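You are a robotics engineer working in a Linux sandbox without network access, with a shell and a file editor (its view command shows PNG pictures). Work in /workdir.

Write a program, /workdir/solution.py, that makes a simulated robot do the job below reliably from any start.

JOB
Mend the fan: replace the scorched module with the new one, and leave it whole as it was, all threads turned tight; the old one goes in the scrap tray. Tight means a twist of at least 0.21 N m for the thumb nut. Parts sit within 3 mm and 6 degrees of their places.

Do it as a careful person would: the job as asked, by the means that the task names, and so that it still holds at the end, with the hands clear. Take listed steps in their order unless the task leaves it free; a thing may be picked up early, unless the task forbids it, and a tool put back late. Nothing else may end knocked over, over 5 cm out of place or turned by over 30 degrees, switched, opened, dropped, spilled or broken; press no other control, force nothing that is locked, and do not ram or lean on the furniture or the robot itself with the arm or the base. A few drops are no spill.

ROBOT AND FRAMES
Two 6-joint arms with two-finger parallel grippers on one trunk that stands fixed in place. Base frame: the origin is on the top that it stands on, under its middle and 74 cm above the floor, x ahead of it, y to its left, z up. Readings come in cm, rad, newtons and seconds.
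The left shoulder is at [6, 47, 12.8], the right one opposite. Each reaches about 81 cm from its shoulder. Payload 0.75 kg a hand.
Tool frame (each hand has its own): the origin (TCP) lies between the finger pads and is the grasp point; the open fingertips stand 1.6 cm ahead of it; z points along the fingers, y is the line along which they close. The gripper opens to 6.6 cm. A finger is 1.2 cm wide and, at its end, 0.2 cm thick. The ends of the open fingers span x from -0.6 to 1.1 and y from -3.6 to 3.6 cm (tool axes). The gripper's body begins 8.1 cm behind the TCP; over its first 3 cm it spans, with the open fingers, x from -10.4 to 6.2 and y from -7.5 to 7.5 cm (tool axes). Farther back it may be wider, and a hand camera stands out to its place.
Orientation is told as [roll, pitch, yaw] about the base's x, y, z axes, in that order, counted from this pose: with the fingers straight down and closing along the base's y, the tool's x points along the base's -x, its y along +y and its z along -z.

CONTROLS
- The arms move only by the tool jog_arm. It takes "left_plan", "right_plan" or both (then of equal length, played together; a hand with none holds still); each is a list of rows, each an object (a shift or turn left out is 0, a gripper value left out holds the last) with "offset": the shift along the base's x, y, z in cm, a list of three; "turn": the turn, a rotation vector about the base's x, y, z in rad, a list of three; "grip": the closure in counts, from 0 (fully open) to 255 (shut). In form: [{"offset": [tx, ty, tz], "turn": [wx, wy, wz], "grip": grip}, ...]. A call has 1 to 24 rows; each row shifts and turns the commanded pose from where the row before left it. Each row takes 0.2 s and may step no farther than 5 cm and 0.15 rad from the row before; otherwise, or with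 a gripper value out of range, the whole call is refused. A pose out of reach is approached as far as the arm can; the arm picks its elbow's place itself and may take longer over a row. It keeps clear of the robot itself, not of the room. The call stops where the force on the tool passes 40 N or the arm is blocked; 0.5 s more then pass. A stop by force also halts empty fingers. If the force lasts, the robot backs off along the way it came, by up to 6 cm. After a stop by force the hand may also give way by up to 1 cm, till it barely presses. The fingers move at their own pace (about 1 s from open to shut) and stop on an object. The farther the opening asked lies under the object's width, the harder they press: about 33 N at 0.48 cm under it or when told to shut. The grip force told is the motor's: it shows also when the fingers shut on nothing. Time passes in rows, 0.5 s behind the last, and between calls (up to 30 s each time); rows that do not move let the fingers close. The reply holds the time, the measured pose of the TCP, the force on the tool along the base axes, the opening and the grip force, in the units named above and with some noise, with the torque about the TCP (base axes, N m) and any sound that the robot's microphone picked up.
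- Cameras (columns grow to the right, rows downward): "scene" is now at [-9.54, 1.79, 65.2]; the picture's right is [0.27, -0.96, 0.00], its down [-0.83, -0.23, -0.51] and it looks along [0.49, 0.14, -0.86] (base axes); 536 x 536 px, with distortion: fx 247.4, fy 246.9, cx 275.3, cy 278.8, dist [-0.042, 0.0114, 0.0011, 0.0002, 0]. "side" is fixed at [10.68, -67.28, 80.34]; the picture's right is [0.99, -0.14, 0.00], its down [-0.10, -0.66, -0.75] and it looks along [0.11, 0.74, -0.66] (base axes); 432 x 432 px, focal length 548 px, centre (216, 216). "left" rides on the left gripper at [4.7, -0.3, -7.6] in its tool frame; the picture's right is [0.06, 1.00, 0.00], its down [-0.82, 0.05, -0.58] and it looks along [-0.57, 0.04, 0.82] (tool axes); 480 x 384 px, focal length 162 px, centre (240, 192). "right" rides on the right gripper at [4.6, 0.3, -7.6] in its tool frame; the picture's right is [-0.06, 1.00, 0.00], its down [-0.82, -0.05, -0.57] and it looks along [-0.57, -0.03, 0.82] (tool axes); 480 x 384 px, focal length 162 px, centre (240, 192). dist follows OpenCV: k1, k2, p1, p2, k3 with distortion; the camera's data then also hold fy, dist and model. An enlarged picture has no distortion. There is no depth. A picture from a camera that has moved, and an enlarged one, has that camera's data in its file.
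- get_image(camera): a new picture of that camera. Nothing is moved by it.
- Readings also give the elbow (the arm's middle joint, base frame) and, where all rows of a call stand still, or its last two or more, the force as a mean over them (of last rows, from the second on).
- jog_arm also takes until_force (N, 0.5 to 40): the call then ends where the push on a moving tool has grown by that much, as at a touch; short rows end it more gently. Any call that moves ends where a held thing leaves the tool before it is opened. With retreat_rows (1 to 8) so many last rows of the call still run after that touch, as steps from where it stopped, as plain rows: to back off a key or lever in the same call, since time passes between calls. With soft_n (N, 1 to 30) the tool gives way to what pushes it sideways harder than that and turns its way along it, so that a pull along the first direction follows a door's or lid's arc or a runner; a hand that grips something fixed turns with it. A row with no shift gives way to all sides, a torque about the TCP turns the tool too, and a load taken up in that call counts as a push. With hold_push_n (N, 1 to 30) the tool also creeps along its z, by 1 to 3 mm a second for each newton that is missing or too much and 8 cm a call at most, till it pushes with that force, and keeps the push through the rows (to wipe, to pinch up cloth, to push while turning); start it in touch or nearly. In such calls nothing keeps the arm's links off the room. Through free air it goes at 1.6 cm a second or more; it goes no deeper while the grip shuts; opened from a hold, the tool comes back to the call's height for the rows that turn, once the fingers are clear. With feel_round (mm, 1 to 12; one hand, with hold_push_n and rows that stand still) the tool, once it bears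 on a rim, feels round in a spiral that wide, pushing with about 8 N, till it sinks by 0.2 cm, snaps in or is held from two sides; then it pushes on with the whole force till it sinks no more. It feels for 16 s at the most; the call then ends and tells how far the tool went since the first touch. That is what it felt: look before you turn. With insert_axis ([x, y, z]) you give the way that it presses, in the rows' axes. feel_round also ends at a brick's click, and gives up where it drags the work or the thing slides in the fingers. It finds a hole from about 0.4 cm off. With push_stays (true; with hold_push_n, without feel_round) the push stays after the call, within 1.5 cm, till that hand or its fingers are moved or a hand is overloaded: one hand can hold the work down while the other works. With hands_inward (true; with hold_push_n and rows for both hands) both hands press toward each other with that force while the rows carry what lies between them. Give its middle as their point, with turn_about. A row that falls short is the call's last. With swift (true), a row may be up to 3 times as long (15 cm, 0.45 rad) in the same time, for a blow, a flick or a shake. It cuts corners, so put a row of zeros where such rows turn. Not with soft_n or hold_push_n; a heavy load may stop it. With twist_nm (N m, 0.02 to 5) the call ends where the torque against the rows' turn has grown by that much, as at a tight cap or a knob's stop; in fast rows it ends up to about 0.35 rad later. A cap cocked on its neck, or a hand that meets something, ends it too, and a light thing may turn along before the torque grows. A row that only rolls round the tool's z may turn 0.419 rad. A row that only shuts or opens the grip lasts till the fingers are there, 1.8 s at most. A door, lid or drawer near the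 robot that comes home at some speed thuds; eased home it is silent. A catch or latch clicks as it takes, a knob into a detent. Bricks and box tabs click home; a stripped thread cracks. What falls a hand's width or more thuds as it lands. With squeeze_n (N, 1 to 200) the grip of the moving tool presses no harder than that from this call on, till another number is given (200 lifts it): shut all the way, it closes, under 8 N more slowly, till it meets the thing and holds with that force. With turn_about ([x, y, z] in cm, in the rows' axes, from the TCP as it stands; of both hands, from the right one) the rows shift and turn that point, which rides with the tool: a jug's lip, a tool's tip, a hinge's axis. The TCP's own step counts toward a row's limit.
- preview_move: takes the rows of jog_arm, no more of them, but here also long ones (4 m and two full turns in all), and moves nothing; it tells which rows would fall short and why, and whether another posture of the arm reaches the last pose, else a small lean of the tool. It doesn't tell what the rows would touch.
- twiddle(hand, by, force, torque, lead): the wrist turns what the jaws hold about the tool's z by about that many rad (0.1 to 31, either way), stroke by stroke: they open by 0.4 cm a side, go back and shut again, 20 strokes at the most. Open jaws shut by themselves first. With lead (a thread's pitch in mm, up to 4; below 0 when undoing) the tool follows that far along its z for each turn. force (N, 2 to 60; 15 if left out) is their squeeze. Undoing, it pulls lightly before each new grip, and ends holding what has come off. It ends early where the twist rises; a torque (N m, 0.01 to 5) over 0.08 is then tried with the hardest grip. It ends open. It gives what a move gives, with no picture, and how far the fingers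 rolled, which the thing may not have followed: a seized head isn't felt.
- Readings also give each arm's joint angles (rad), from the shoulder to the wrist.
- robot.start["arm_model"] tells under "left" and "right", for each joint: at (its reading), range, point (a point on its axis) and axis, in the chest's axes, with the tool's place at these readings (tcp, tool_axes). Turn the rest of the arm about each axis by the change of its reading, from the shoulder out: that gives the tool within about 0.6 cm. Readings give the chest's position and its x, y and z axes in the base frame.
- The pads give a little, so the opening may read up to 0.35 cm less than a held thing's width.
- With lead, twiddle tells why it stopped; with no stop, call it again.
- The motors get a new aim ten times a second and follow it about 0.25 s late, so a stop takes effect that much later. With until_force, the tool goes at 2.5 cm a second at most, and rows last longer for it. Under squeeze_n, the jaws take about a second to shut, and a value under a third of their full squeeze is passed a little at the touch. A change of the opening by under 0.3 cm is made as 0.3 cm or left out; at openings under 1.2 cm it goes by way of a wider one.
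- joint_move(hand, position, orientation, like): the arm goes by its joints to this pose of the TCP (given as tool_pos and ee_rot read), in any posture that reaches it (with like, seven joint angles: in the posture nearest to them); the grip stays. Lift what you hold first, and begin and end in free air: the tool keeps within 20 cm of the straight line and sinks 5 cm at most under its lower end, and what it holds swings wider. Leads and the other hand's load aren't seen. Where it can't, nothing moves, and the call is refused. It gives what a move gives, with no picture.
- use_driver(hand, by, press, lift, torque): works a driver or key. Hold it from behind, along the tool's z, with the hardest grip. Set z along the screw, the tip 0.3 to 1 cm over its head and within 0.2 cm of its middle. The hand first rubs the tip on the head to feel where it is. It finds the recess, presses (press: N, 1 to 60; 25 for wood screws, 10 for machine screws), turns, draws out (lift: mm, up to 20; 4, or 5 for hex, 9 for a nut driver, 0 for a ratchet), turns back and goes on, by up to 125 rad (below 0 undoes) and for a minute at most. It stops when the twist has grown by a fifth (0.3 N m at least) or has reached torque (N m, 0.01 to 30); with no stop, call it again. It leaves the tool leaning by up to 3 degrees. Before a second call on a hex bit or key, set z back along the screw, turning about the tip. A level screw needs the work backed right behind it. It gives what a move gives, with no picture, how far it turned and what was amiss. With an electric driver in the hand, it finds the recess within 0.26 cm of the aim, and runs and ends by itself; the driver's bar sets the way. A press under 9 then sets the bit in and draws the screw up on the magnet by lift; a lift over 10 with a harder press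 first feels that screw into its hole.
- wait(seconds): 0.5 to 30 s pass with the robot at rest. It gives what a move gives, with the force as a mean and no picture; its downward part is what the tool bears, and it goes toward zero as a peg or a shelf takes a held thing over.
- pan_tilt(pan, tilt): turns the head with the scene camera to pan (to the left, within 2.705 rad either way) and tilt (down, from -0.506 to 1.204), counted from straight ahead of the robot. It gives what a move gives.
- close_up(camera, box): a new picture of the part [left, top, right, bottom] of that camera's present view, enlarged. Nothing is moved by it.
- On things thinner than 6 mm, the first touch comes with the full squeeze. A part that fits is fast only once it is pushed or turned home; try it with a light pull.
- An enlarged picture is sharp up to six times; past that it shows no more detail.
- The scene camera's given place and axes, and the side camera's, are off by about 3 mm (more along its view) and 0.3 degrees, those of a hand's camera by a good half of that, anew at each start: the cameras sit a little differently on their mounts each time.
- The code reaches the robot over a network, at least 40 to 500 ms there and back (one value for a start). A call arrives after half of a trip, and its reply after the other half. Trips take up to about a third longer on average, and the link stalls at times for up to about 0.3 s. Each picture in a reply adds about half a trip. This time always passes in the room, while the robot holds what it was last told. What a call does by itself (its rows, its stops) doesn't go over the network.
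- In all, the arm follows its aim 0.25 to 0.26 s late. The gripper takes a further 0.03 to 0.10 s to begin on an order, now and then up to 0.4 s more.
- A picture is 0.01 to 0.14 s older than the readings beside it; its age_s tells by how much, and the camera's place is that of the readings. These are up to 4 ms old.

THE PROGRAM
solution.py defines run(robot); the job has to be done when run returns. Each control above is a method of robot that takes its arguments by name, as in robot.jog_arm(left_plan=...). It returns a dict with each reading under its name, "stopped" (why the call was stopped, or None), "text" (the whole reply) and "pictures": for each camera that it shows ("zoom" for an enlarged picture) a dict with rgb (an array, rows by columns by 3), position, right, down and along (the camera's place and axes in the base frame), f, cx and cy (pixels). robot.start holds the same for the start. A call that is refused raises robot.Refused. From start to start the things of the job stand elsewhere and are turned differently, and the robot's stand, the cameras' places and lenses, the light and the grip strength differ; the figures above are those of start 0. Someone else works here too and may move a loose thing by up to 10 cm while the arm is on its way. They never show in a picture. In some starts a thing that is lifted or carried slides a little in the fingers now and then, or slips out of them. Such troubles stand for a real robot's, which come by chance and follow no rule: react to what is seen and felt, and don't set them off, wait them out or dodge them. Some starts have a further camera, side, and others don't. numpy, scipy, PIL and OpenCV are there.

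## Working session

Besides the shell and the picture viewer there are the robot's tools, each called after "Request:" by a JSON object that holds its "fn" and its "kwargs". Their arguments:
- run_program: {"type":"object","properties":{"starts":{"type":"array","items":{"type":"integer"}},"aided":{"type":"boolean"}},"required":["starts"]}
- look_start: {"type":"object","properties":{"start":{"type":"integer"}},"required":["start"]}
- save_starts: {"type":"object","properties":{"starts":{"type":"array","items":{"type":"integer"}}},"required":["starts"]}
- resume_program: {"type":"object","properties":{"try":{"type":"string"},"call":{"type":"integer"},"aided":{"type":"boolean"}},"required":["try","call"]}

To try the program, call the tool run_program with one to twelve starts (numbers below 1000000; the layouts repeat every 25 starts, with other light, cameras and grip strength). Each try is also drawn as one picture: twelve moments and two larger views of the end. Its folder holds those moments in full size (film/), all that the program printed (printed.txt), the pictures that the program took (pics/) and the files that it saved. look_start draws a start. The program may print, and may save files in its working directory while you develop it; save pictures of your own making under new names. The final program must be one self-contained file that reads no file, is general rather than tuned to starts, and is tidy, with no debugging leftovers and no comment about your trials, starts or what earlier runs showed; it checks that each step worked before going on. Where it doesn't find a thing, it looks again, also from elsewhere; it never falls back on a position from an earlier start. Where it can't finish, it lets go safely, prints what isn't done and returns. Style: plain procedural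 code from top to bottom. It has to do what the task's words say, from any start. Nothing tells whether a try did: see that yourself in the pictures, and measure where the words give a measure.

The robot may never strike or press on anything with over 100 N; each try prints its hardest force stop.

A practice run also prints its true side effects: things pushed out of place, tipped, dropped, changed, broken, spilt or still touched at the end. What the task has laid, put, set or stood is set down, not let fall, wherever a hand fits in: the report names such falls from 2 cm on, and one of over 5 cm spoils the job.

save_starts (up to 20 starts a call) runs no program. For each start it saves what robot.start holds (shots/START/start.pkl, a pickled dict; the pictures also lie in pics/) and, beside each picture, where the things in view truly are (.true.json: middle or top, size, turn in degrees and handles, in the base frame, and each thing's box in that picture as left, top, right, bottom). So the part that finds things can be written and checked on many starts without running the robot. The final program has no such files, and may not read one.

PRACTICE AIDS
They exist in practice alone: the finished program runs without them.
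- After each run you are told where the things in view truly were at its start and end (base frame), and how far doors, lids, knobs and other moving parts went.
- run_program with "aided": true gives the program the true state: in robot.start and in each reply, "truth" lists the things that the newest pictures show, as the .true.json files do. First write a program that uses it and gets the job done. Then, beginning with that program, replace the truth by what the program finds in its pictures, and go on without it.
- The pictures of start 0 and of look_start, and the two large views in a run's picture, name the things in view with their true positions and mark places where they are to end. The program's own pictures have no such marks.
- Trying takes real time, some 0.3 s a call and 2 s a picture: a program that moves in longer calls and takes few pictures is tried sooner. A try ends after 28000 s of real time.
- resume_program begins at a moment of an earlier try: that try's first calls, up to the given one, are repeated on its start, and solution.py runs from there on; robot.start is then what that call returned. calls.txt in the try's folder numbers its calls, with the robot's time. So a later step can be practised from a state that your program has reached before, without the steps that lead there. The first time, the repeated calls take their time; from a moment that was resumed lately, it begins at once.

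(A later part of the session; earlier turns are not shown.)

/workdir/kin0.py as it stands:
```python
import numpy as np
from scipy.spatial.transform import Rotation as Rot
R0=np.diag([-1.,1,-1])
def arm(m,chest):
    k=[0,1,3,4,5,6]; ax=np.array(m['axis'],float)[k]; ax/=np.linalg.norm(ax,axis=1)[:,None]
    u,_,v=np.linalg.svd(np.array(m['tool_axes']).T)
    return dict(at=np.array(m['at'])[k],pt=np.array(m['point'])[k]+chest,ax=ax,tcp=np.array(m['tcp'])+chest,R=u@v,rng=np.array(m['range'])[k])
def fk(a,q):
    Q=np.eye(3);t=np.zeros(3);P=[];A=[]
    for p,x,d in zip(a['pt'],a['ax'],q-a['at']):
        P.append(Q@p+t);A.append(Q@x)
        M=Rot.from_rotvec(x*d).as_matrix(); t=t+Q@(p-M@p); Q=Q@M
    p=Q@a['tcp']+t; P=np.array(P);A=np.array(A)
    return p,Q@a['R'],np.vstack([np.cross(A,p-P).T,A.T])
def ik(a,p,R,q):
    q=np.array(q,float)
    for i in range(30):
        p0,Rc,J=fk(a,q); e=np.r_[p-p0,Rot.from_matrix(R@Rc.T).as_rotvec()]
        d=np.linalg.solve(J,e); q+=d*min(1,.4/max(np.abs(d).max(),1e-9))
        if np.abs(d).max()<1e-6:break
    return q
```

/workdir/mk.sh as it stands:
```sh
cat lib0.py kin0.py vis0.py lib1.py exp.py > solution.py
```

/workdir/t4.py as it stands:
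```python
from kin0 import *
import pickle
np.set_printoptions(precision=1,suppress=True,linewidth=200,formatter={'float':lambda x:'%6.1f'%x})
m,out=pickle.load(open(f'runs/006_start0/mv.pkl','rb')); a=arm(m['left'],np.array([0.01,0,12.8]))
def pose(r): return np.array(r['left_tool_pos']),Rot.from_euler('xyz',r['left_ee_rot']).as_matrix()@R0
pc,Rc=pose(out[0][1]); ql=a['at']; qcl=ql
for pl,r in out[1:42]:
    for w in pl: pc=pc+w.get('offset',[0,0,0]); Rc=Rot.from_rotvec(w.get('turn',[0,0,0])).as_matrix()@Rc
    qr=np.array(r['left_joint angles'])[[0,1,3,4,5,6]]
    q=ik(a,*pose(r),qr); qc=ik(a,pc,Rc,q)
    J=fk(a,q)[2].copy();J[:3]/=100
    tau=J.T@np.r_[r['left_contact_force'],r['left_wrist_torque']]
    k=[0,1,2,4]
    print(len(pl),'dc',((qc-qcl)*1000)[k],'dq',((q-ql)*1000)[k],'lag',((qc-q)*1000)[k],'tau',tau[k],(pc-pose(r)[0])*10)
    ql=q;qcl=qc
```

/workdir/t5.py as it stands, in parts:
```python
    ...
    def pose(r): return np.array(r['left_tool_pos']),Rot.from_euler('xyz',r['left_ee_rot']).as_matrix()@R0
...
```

```bash
cd /workdir; cut -c1-150 runs/014_start0/printed.txt | head -66
```

```text
goto t 2.2 [23.86, 18.38, 27.83] [0.016, 0.003, 0.0] F [-2.9, 6.5, -3.9] T [0.16, 0.25, -0.06] w 6.61 0.0 None
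 dq [  3.9   0.7 135.9  -0.1 -137.9   7.6] dp mm [  1.1  -4.2 -40.8] raw [1019.0 -51.0 1599.0  -5.0 1607.0 1023.0]
down dq [  0.5  -0.5   8.9  -0.2  -6.2   0.5] dp mm [ -0.4   0.4  -2.5] raw [1021.0 -51.0 1607.0  -5.0 1602.0 1023.0]
down dq [  1.1   0.7   3.8   1.1  -6.2   1.2] dp mm [ -0.2  -0.8  -1.4] raw [1021.0 -51.0 1611.0  -5.0 1595.0 1025.0]
down dq [ -0.3  -0.6   5.3  -0.0  -4.8  -0.3] dp mm [  0.0   0.2  -1.4] raw [1021.0 -51.0 1618.0  -5.0 1590.0 1025.0]
down dq [ -0.0   0.0  10.7  -1.0  -9.0   0.0] dp mm [  0.0   0.4  -3.2] raw [1021.0 -51.0 1627.0  -5.0 1583.0 1025.0]
down dq [ -0.4  -0.1   2.1   1.2  -5.9  -0.4] dp mm [  0.3  -0.7  -0.6] raw [1021.0 -51.0 1628.0  -5.0 1576.0 1025.0]
down dq [ -0.4  -0.0   8.4  -0.2  -6.1  -0.4] dp mm [ -0.1   0.5  -2.5] raw [1021.0 -51.0 1637.0  -5.0 1569.0 1025.0]
down dq [  1.3   0.7   5.5  -0.8  -6.7   1.4] dp mm [ -0.1  -0.4  -1.9] raw [1021.0 -51.0 1644.0  -5.0 1562.0 1025.0]
down dq [ -0.6   0.2   4.8   1.0  -6.7  -0.6] dp mm [  0.2  -0.3  -1.5] raw [1021.0 -51.0 1649.0  -5.0 1557.0 1025.0]
down dq [ -0.3  -0.4   4.8  -0.0  -4.4  -0.3] dp mm [  0.0   0.2  -1.3] raw [1021.0 -51.0 1653.0  -5.0 1550.0 1025.0]
down dq [ -0.1   0.7   6.2  -0.0  -6.9  -1.1] dp mm [  0.1  -0.1  -2.1] raw [1021.0 -51.0 1660.0  -5.0 1543.0 1025.0]
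down dq [  1.2  -1.4   6.6  -1.2  -7.1   3.3] dp mm [ -0.2   0.0  -1.5] raw [1021.0 -51.0 1665.0  -5.0 1538.0 1025.0]
down dq [  0.7   1.1   7.1  -1.0  -6.5   0.8] dp mm [ -0.1   0.1  -2.5] raw [1021.0 -51.0 1672.0  -5.0 1531.0 1025.0]
down dq [ -0.4   0.3   7.0  -0.0  -7.3  -0.4] dp mm [  0.1   0.1  -2.2] raw [1023.0 -51.0 1681.0  -5.0 1524.0 1025.0]
down dq [ -0.1   0.2   7.1   1.0  -9.0  -0.2] dp mm [  0.0  -0.3  -2.2] raw [1023.0 -51.0 1688.0  -5.0 1515.0 1025.0]
j0 dq [  0.0   0.0   0.0   0.0   0.0   0.0] dp mm [  0.0   0.0   0.0] raw [1023.0 -51.0 1688.0  -5.0 1515.0 1025.0]
j0 dq [  1.4  -1.2   3.1  -0.0  -1.9  -4.6] dp mm [ -0.6   0.1  -0.5] raw [1025.0 -51.0 1689.0  -7.0 1513.0 1021.0]
j0 dq [  0.0   0.0   0.0   0.0   0.0   0.0] dp mm [  0.0   0.0   0.0] raw [1025.0 -51.0 1689.0  -7.0 1513.0 1021.0]
j0 dq [  3.0   1.1   0.1  -1.0   0.5   0.0] dp mm [ -0.7  -0.4  -0.4] raw [1026.0 -51.0 1691.0  -7.0 1511.0 1021.0]
j0 dq [  0.0   0.0   0.0   0.0   0.0   0.0] dp mm [  0.0   0.0   0.0] raw [1026.0 -51.0 1691.0  -7.0 1511.0 1021.0]
j0 dq [  2.5  -0.5   1.5   0.0  -1.1   0.5] dp mm [ -0.8  -0.3  -0.3] raw [1028.0 -51.0 1693.0  -7.0 1510.0 1023.0]
j0 dq [  2.2   0.4   0.2   0.0  -0.6   2.2] dp mm [ -0.6  -0.5  -0.2] raw [1031.0 -51.0 1693.0  -7.0 1510.0 1025.0]
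j0 dq [  3.5  -0.5   0.5  -1.7  -1.1   1.6] dp mm [ -0.7  -0.5   0.0] raw [1033.0 -51.0 1693.0  -7.0 1510.0 1025.0]
j0 dq [  0.0   0.0   0.0   0.0   0.0   0.0] dp mm [  0.0   0.0   0.0] raw [1033.0 -51.0 1693.0  -7.0 1510.0 1025.0]
j0 dq [  2.5   0.2  -0.3  -0.0   0.0  -0.5] dp mm [ -0.7  -0.5   0.0] raw [1037.0 -51.0 1693.0  -7.0 1510.0 1025.0]
j0 dq [  0.0   0.0   0.0   0.0   0.0   0.0] dp mm [  0.0   0.0   0.0] raw [1037.0 -51.0 1693.0  -7.0 1510.0 1025.0]
j0 dq [  1.7   0.0  -0.0  -0.0  -0.0  -0.3] dp mm [ -0.5  -0.3   0.0] raw [1038.0 -51.0 1693.0  -7.0 1510.0 1025.0]
j0 dq [  1.2  -0.4   0.4   0.8   0.4  -1.9] dp mm [ -0.6  -0.1   0.0] raw [1042.0 -51.0 1693.0  -9.0 1510.0 1025.0]
j0 dq [ -0.3   0.2  -0.2  -0.0   0.0  -0.3] dp mm [  0.1   0.0   0.0] raw [1042.0 -51.0 1693.0  -9.0 1510.0 1025.0]
j0 dq [  2.2  -0.3   0.4  -0.9  -0.6   0.3] dp mm [ -0.5  -0.3   0.0] raw [1044.0 -51.0 1693.0  -9.0 1510.0 1025.0]
j0 dq [  2.0  -0.2   0.2  -0.0  -0.0  -0.0] dp mm [ -0.6  -0.3   0.0] raw [1044.0 -51.0 1693.0  -9.0 1510.0 1025.0]
j4 dq [  0.0   0.0   0.0   0.0   0.0   0.0] dp mm [  0.0   0.0   0.0] raw [1044.0 -51.0 1693.0  -9.0 1510.0 1025.0]
j4 dq [  0.8   0.3   0.7  -1.0  -5.1  -2.1] dp mm [  0.4  -0.8  -0.3] raw [1044.0 -51.0 1693.0  -9.0 1504.0 1021.0]
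j4 dq [  1.6  -0.1   1.8   0.0  -1.7   1.6] dp mm [ -0.5  -0.2  -0.5] raw [1045.0 -51.0 1696.0  -9.0 1504.0 1021.0]
j4 dq [ -0.0   0.0  -0.0  -0.0   0.0  -0.0] dp mm [  0.0   0.0   0.0] raw [1045.0 -51.0 1695.0  -9.0 1504.0 1021.0]
j4 dq [ -0.8   0.5  -0.6   1.0  -1.6  -0.9] dp mm [  0.3  -0.4   0.0] raw [1045.0 -51.0 1696.0  -9.0 1501.0 1021.0]
j4 dq [  0.0   0.0  -0.0   0.0   0.0   0.0] dp mm [  0.0   0.0   0.0] raw [1045.0 -51.0 1695.0  -9.0 1501.0 1021.0]
j4 dq [  0.1   0.3  -0.3   0.0   0.0   0.1] dp mm [  0.0  -0.1   0.0] raw [1045.0 -51.0 1695.0  -9.0 1501.0 1021.0]
j4 dq [  0.0  -1.2   1.7  -0.7  -3.3   0.1] dp mm [  0.2  -0.1  -0.1] raw [1045.0 -51.0 1695.0  -9.0 1499.0 1021.0]
j4 dq [  0.0   0.0   0.0   0.0   0.0   0.0] dp mm [  0.0   0.0   0.0] raw [1045.0 -51.0 1695.0  -9.0 1499.0 1021.0]
j4 dq [ -0.3   0.5  -0.5   0.9 -11.1  -0.3] dp mm [  1.1  -2.1   0.0] raw [1045.0 -51.0 1696.0  -9.0 1487.0 1021.0]
j4 dq [  0.0   0.0   0.0   0.0   0.0   0.0] dp mm [  0.0   0.0   0.0] raw [1045.0 -51.0 1696.0  -9.0 1487.0 1021.0]
j4 dq [  0.0  -0.0   0.0   0.0   0.0   0.0] dp mm [  0.0   0.0   0.0] raw [1045.0 -51.0 1695.0  -9.0 1487.0 1021.0]
j4 dq [  0.0   0.0   0.0   0.0   0.0   0.0] dp mm [  0.0   0.0   0.0] raw [1045.0 -51.0 1695.0  -9.0 1487.0 1021.0]
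j4 dq [  0.4  -1.1   0.4  -1.3  -4.7   0.5] dp mm [  0.5  -0.6   0.3] raw [1045.0 -51.0 1696.0  -9.0 1484.0 1021.0]
j4 dq [ -0.0  -0.0   0.0   0.0   0.0   0.0] dp mm [  0.0   0.0   0.0] raw [1045.0 -51.0 1695.0  -9.0 1484.0 1021.0]
j4 dq [  0.0   1.5  -1.0  -0.7  -3.2   0.1] dp mm [  0.6  -0.8  -0.2] raw [1045.0 -51.0 1695.0  -9.0 1480.0 1021.0]
j1 dq [ -0.8  -0.2   0.3   1.6  -2.6  -1.0] dp mm [  0.2  -0.4   0.0] raw [1045.0 -51.0 1695.0  -9.0 1477.0 1021.0]
j1 dq [ -0.3   0.2   0.1   0.0  -0.3  -0.2] dp mm [  0.1   0.0  -0.1] raw [1045.0 -51.0 1696.0  -9.0 1477.0 1021.0]
j1 dq [  1.0  -0.6   1.4   0.2  -3.0   1.0] dp mm [ -0.2  -0.4  -0.2] raw [1045.0 -51.0 1696.0  -9.0 1475.0 1021.0]
j1 dq [  0.6   0.4  -0.1  -1.0   1.4  -0.3] dp mm [ -0.1   0.2  -0.1] raw [1045.0 -51.0 1696.0  -9.0 1475.0 1021.0]
j1 dq [  0.0   0.0   0.0   0.0   0.0   0.0] dp mm [  0.0   0.0   0.0] raw [1045.0 -51.0 1696.0  -9.0 1475.0 1021.0]
j1 dq [ -0.6   5.0  -0.8   0.5   0.8   0.4] dp mm [  0.3  -0.3  -1.5] raw [1045.0 -45.0 1696.0  -9.0 1477.0 1021.0]
j1 dq [ -0.0   1.3  -0.2   0.1   2.5  -0.0] dp mm [ -0.2   0.3  -0.4] raw [1045.0 -44.0 1696.0  -9.0 1478.0 1021.0]
j1 dq [  0.0   0.0   0.0   0.0   0.0   0.0] dp mm [  0.0   0.0   0.0] raw [1045.0 -44.0 1696.0  -9.0 1478.0 1021.0]
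j1 dq [ -0.2   1.8   0.2   0.0  -2.1  -0.2] dp mm [  0.3  -0.4  -0.7] raw [1045.0 -42.0 1696.0  -9.0 1477.0 1021.0]
j1 dq [  1.2   6.7  -0.4  -1.1   1.3   0.4] dp mm [  0.0  -0.4  -2.2] raw [1045.0 -35.0 1696.0  -9.0 1477.0 1021.0]
j1 dq [ -0.0   0.1   1.2  -0.0  -1.3   0.0] dp mm [  0.0   0.0  -0.4] raw [1045.0 -33.0 1696.0  -9.0 1477.0 1021.0]
j1 dq [ -0.5   4.6  -0.6   0.1  -0.3   0.5] dp mm [  0.4  -0.4  -1.4] raw [1045.0 -30.0 1696.0  -9.0 1477.0 1021.0]
j1 dq [ -0.3   5.9   0.8   0.8  -0.4  -1.3] dp mm [  0.1  -0.3  -2.3] raw [1045.0 -23.0 1696.0  -9.0 1477.0 1021.0]
j1 dq [ -0.5   2.4  -1.1   0.7   1.5  -0.6] dp mm [  0.1  -0.1  -0.5] raw [1045.0 -23.0 1696.0  -9.0 1477.0 1021.0]
j1 dq [  0.1   0.4   0.6   0.0  -0.9   0.2] dp mm [  0.0  -0.1  -0.3] raw [1045.0 -21.0 1696.0  -9.0 1477.0 1021.0]
j1 dq [  0.6   8.9  -1.4  -1.3   2.3   1.7] dp mm [  0.3  -0.4  -2.7] raw [1045.0 -14.0 1696.0  -9.0 1477.0 1021.0]
j2 dq [ -0.0   1.3  -0.5  -0.2   1.4  -0.0] dp mm [  0.0   0.1  -0.3] raw [1047.0 -12.0 1696.0  -9.0 1478.0 1021.0]
j2 dq [ -0.2   0.2   0.1  -1.1   1.4  -0.1] dp mm [  0.1   0.4  -0.1] raw [1045.0 -12.0 1696.0 -10.0 1480.0 1021.0]
```

```bash
cd /workdir; mkdir -p old; mv t1.py t2.py t3.py t4.py t5.py old/; cp lib0.py kin0.py vis0.py lib1.py old/
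cat > a_arm.py <<'E'
import cv2
import numpy as np
from scipy.optimize import least_squares
from scipy.spatial.transform import Rotation

HANDS = ("left", "right")
UP = np.array([0.0, 0.0, 1.0])
FINGERS_DOWN = np.diag([-1.0, 1.0, -1.0])
REAL_JOINTS = [0, 1, 3, 4, 5, 6]
FRICTION_BAND = np.array([2.6, 10.0, 7.0, 3.2, 4.0, 3.2]) * 1e-3
GRAVITY_SAG = np.array([0.0, -16.0, -25.0, 0.0, 22.0, 0.0]) * 1e-3
FULL_OPENING = 6.6

state = {}


class GiveUp(Exception):
    """The job cannot go on."""


# ---------------------------------------------------------------- geometry

def spin(angle):
    c, s = np.cos(angle), np.sin(angle)
    return np.array([[c, -s, 0.0], [s, c, 0.0], [0.0, 0.0, 1.0]])


def matrix(rotvec):
    return cv2.Rodrigues(np.array(rotvec, float))[0]


def rotvec(mat):
    return Rotation.from_matrix(mat).as_rotvec()


def wrap(angle, period=2 * np.pi):
    return (angle + period / 2) % period - period / 2


def orthonormal(mat):
    u, _, v = np.linalg.svd(np.array(mat, float))
    return u @ v


# ---------------------------------------------------------------- arms

def call(name, **arguments):
    reply = getattr(state["robot"], name)(**arguments)
    if "left_tool_pos" in reply:
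        state["reading"] = reply
    return reply


def read(hand, name):
    return np.array(state["reading"][f"{hand}_{name}"], float)


def tool_pose(hand):
    return read(hand, "tool_pos"), Rotation.from_euler("xyz", read(hand, "ee_rot")).as_matrix() @ FINGERS_DOWN


def forward(hand, q):
    """Tool position, tool axes and Jacobian at the joint angles q."""
    arm = state[hand]
    turn, shift, points, axes = np.eye(3), np.zeros(3), [], []
    for point, axis, angle in zip(arm["points"], arm["axes"], q - arm["at"]):
        points.append(turn @ point + shift)
        axes.append(turn @ axis)
        step = matrix(axis * angle)
        shift = shift + turn @ (point - step @ point)
        turn = turn @ step
    tcp = turn @ arm["tcp"] + shift
    axes = np.array(axes)
    return tcp, turn @ arm["tool_axes"], np.vstack([np.cross(axes, tcp - np.array(points)).T, axes.T])


def inverse(hand, position, axes):
    """Joint angles for a tool pose, or None where the arm cannot take it."""
    q = read(hand, "joint angles")[REAL_JOINTS]
    for _ in range(40):
        p, r, jacobian = forward(hand, q)
        step = np.linalg.lstsq(jacobian, np.r_[position - p, rotvec(axes @ r.T)], rcond=None)[0]
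        q = q + step * min(1.0, 0.3 / max(np.abs(step).max(), 1e-9))
        if np.abs(step).max() < 1e-6:
            q[5] = wrap(q[5])
            low, high = state[hand]["range"].T
            return q if (q > low - 0.01).all() and (q < high + 0.01).all() else None
    return None


def joints(hand):
    q = inverse(hand, *tool_pose(hand))
    return read(hand, "joint angles")[REAL_JOINTS] if q is None else q


def set_up(robot):
    state.clear()
    state.update(robot=robot, reading=robot.start)
    chest = np.array(robot.start["chest position"], float)
    for hand in HANDS:
        model = robot.start["arm_model"][hand]
        axes = np.array(model["axis"], float)[REAL_JOINTS]
        position, tool_axes = tool_pose(hand)
        picture = robot.start["pictures"].get(hand) or call("get_image", camera=hand)["pictures"][hand]
        state[hand] = {
            "at": np.array(model["at"])[REAL_JOINTS],
            "range": np.array(model["range"])[REAL_JOINTS],
            "points": np.array(model["point"])[REAL_JOINTS] + chest,
            "axes": axes / np.linalg.norm(axes, axis=1)[:, None],
            "tcp": np.array(model["tcp"]) + chest,
            "tool_axes": orthonormal(np.array(model["tool_axes"]).T),
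            "aim": (position + UP, spin(read(hand, "ee_rot")[2]) @ FINGERS_DOWN),
            "lean": np.zeros(6),
            "eye": tool_axes.T @ (np.array(picture["position"]) - position),
            "view": orthonormal([picture["right"], picture["down"], picture["along"]]) @ tool_axes,
            "f": picture["f"],
        }


def play(hand, rows, **options):
    """Run rows on one arm, keeping track of the commanded pose and of where each joint lies in its friction band."""
    arm = state[hand]
    before, aimed = joints(hand), inverse(hand, *arm["aim"])
    for first in range(0, len(rows), 24):
        batch = rows[first:first + 24]
        reply = call("jog_arm", **{f"{hand}_plan": batch}, **options)
        if reply["stopped"]:
            position, axes = tool_pose(hand)
            arm["aim"] = (position + 0.7 * UP, matrix(-0.011 * forward(hand, joints(hand))[2][3:, 1]) @ axes)
            return reply
        for row in batch:
            arm["aim"] = (arm["aim"][0] + row.get("offset", 0.0), matrix(row.get("turn", [0, 0, 0])) @ arm["aim"][1])
    went, aimed_now = joints(hand) - before, inverse(hand, *arm["aim"])
    if aimed is not None and aimed_now is not None:
        slack = np.clip(arm["lean"] + (aimed_now - aimed - went) / FRICTION_BAND, -1, 1)
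        arm["lean"] = np.where(np.abs(went) > 0.003, np.sign(went), slack)
    return reply


def move(hand, position, axes, pace=3.0, **options):
    """One straight move of the measured tool pose; joints that change direction are led through their friction band."""
    arm = state[hand]
    start_position, start_axes = arm["aim"]
    aimed, goal = inverse(hand, start_position, start_axes), inverse(hand, position, axes)
    if goal is None or aimed is None:
        raise GiveUp(f"the {hand} arm cannot reach {np.round(position, 1)}")
    change = goal - joints(hand)
    lean = np.where(np.abs(change) > 0.001, np.sign(change), arm["lean"])
    first = aimed + FRICTION_BAND * (lean - arm["lean"])
    ends = [forward(hand, q)[0] for q in (first, first + change)]
    count = int(np.ceil(max(np.linalg.norm(ends[1] - ends[0]) / pace, np.abs(change[[0, 5]]).sum() / 0.11, 1.0)))
    rows, p, r = [], start_position, start_axes
    for share in np.arange(1, count + 1) / count:
        next_p, next_r = ends[0] + share * (ends[1] - ends[0]), forward(hand, first + share * change)[1]
        rows.append({"offset": (next_p - p).tolist(), "turn": rotvec(next_r @ r.T).tolist()})
        p, r = next_p, next_r
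    return play(hand, rows, **options)


def settle(hand, position, axes, within=0.07, pace=3.0, tries=6):
    """Move, then correct until the readings are at the pose."""
    for _ in range(tries):
        p, r = tool_pose(hand)
        off = position - p
        if np.hypot(*off[:2]) < within and abs(off[2]) < 2 * within and np.linalg.norm(rotvec(axes @ r.T)) < 0.12 * within:
            return True
        if move(hand, position, axes, pace)["stopped"]:
            return False
    return False
E
cat > dbg.py <<'E'

import pickle, time
LOG = []
TRUTH = {}
_call = call
def call(name, **arguments):
    reply = _call(name, **arguments)
    for t in reply.get('truth') or []: TRUTH[t['name']] = t
    if reply.get('stopped'): print('   STOP', name, reply['stopped'], '|', [l for l in reply['text'].split('\n') if not l.startswith(('left_','right_','chest','head pan','t:'))])
    elif 'sound' in reply.get('text',''): print('   SOUND', [l for l in reply['text'].split('\n') if 'sound' in l])
    if name in ('close_up','get_image'):
        for k,p in reply['pictures'].items():
            LOG.append(dict(tag=state.get('tag'), cam=arguments['camera'], pic=p, r={k:v for k,v in state['reading'].items() if k not in('pictures','text','truth','arm_model')}, T={t['name']:t for t in reply.get('truth') or []}))
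    return reply
def dump():
    pickle.dump(dict(log=LOG, start={k:v for k,v in state['robot'].start.items() if k!='text'}), open('log.pkl','wb'))
np.set_printoptions(precision=2, suppress=True, linewidth=200)
E
cat > exp.py <<'E'
def zoom_at(h,P,m=10):
    p,R=tool_pose(h); a=state[h]
    d=(P-(p+R@a['eye']))@(a['view']@R.T).T; u=np.array([240,192])+a['f']*d[:,:2]/d[:,2:]
    lo=u.min(0)-m; hi=u.max(0)+m
    c=(lo+hi)/2; w=min(480,max(hi[0]-lo[0],(hi[1]-lo[1])*1.25,80)); s=np.array([w,w*.8])/2
    c=np.clip(c,s,np.array([480,384])-s)
    call('close_up',camera=h,box=[float(b) for b in (*(c-s),*(c+s))])
def sc(P,w):
    c=state['scene']; d=np.array([c['right'],c['down'],c['along']])@(np.array(P)-c['position']); u=np.array([c['cx'],c['cy']])+c['f']*d[:2]/d[2]
    u=np.clip(u,w,536-w); call('close_up',camera='scene',box=[float(b) for b in (*(u-w),*(u+w))])
def run(robot):
    set_up(robot); h='left'
    T={t['name']:t for t in robot.start['truth']}
    state['tag']='scene'; call('pan_tilt',pan=.5,tilt=1.15); state['scene']=call('get_image',camera='scene')['pictures']['scene']
    sc([18,17,0],135)
    for n in ('stove fan foot','new module','scrap tray'): sc(T[n]['centre'],48)
    def go(p,yaw,tag,P,m=10):
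        n0=len(LOG); t=state['reading']['t']
        R=spin(yaw)@FINGERS_DOWN
        if inverse(h,p,R) is None: print('unreachable',tag); return
        move(h,p,R); e1=tool_pose(h)[0]-p; ok=settle(h,p,R,.1)
        print(tag,'first',e1,'end',tool_pose(h)[0]-p,rotvec(R@tool_pose(h)[1].T)*1000,ok,'dt %.1f'%(state['reading']['t']-t),'q6 %.2f'%joints(h)[5])
        state['tag']=tag; zoom_at(h,P,m)
    o=np.r_[T['stove fan foot']['centre'][:2],0]; y=np.radians(T['stove fan foot']['yaw'])
    P=np.array([[x,v,0] for x in(-6.2,6.2) for v in(-4.2,4.2)]+[[x,v,13] for x in(-2.5,2.5) for v in(-2.5,2.5)])@spin(y).T+o
    p,R=tool_pose(h); move(h,np.r_[o[:2],max(24,min(p[2],27))],R)
    go(o+[0,0,21],y,'fan',P,14)
    for d in([4,0,17],[0,4,17],[-4,0,17],[0,-4,17],[0,0,17]): go(o+d,y,'fan',P,14)
    go(o+[0,0,17],y+np.pi/2,'fan',P,14); go(o+[0,0,17],y+np.pi,'fan',P,14); go(o+[0,0,22],y+np.pi,'fan',P,14)
    o=np.r_[T['new module']['centre'][:2],0]; y=np.radians(T['new module']['yaw'])+np.pi/2
    P=np.array([[x,v,1] for x in(-3.5,3.5) for v in(-3.5,3.5)])@spin(y).T+o
    y=min((y,y+np.pi),key=lambda a:np.cos(a-np.arctan2(o[1],o[0]))*-1)
    go(o+[0,0,18],y,'module',P,14); go(o+[0,0,12],y,'module',P,14); go(o+[0,0,6.5],y,'module',P,14); go(o+[0,0,18],y,'module',P,14)
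    o=np.r_[T['scrap tray']['centre'][:2],0]; y=np.arctan2(o[1]-47,o[0]-6)
    P=np.array([[x,v,1] for x in(-7,7) for v in(-7,7)])@spin(y).T+o
    go(o+[0,0,18],y,'tray',P,14); go(o+[0,0,12],y,'tray',P,14)
    dump()
E
echo 'cat a_arm.py dbg.py exp.py > solution.py' > mk.sh; sh mk.sh; python3 -c "import solution"
```

```text
(no output)
```

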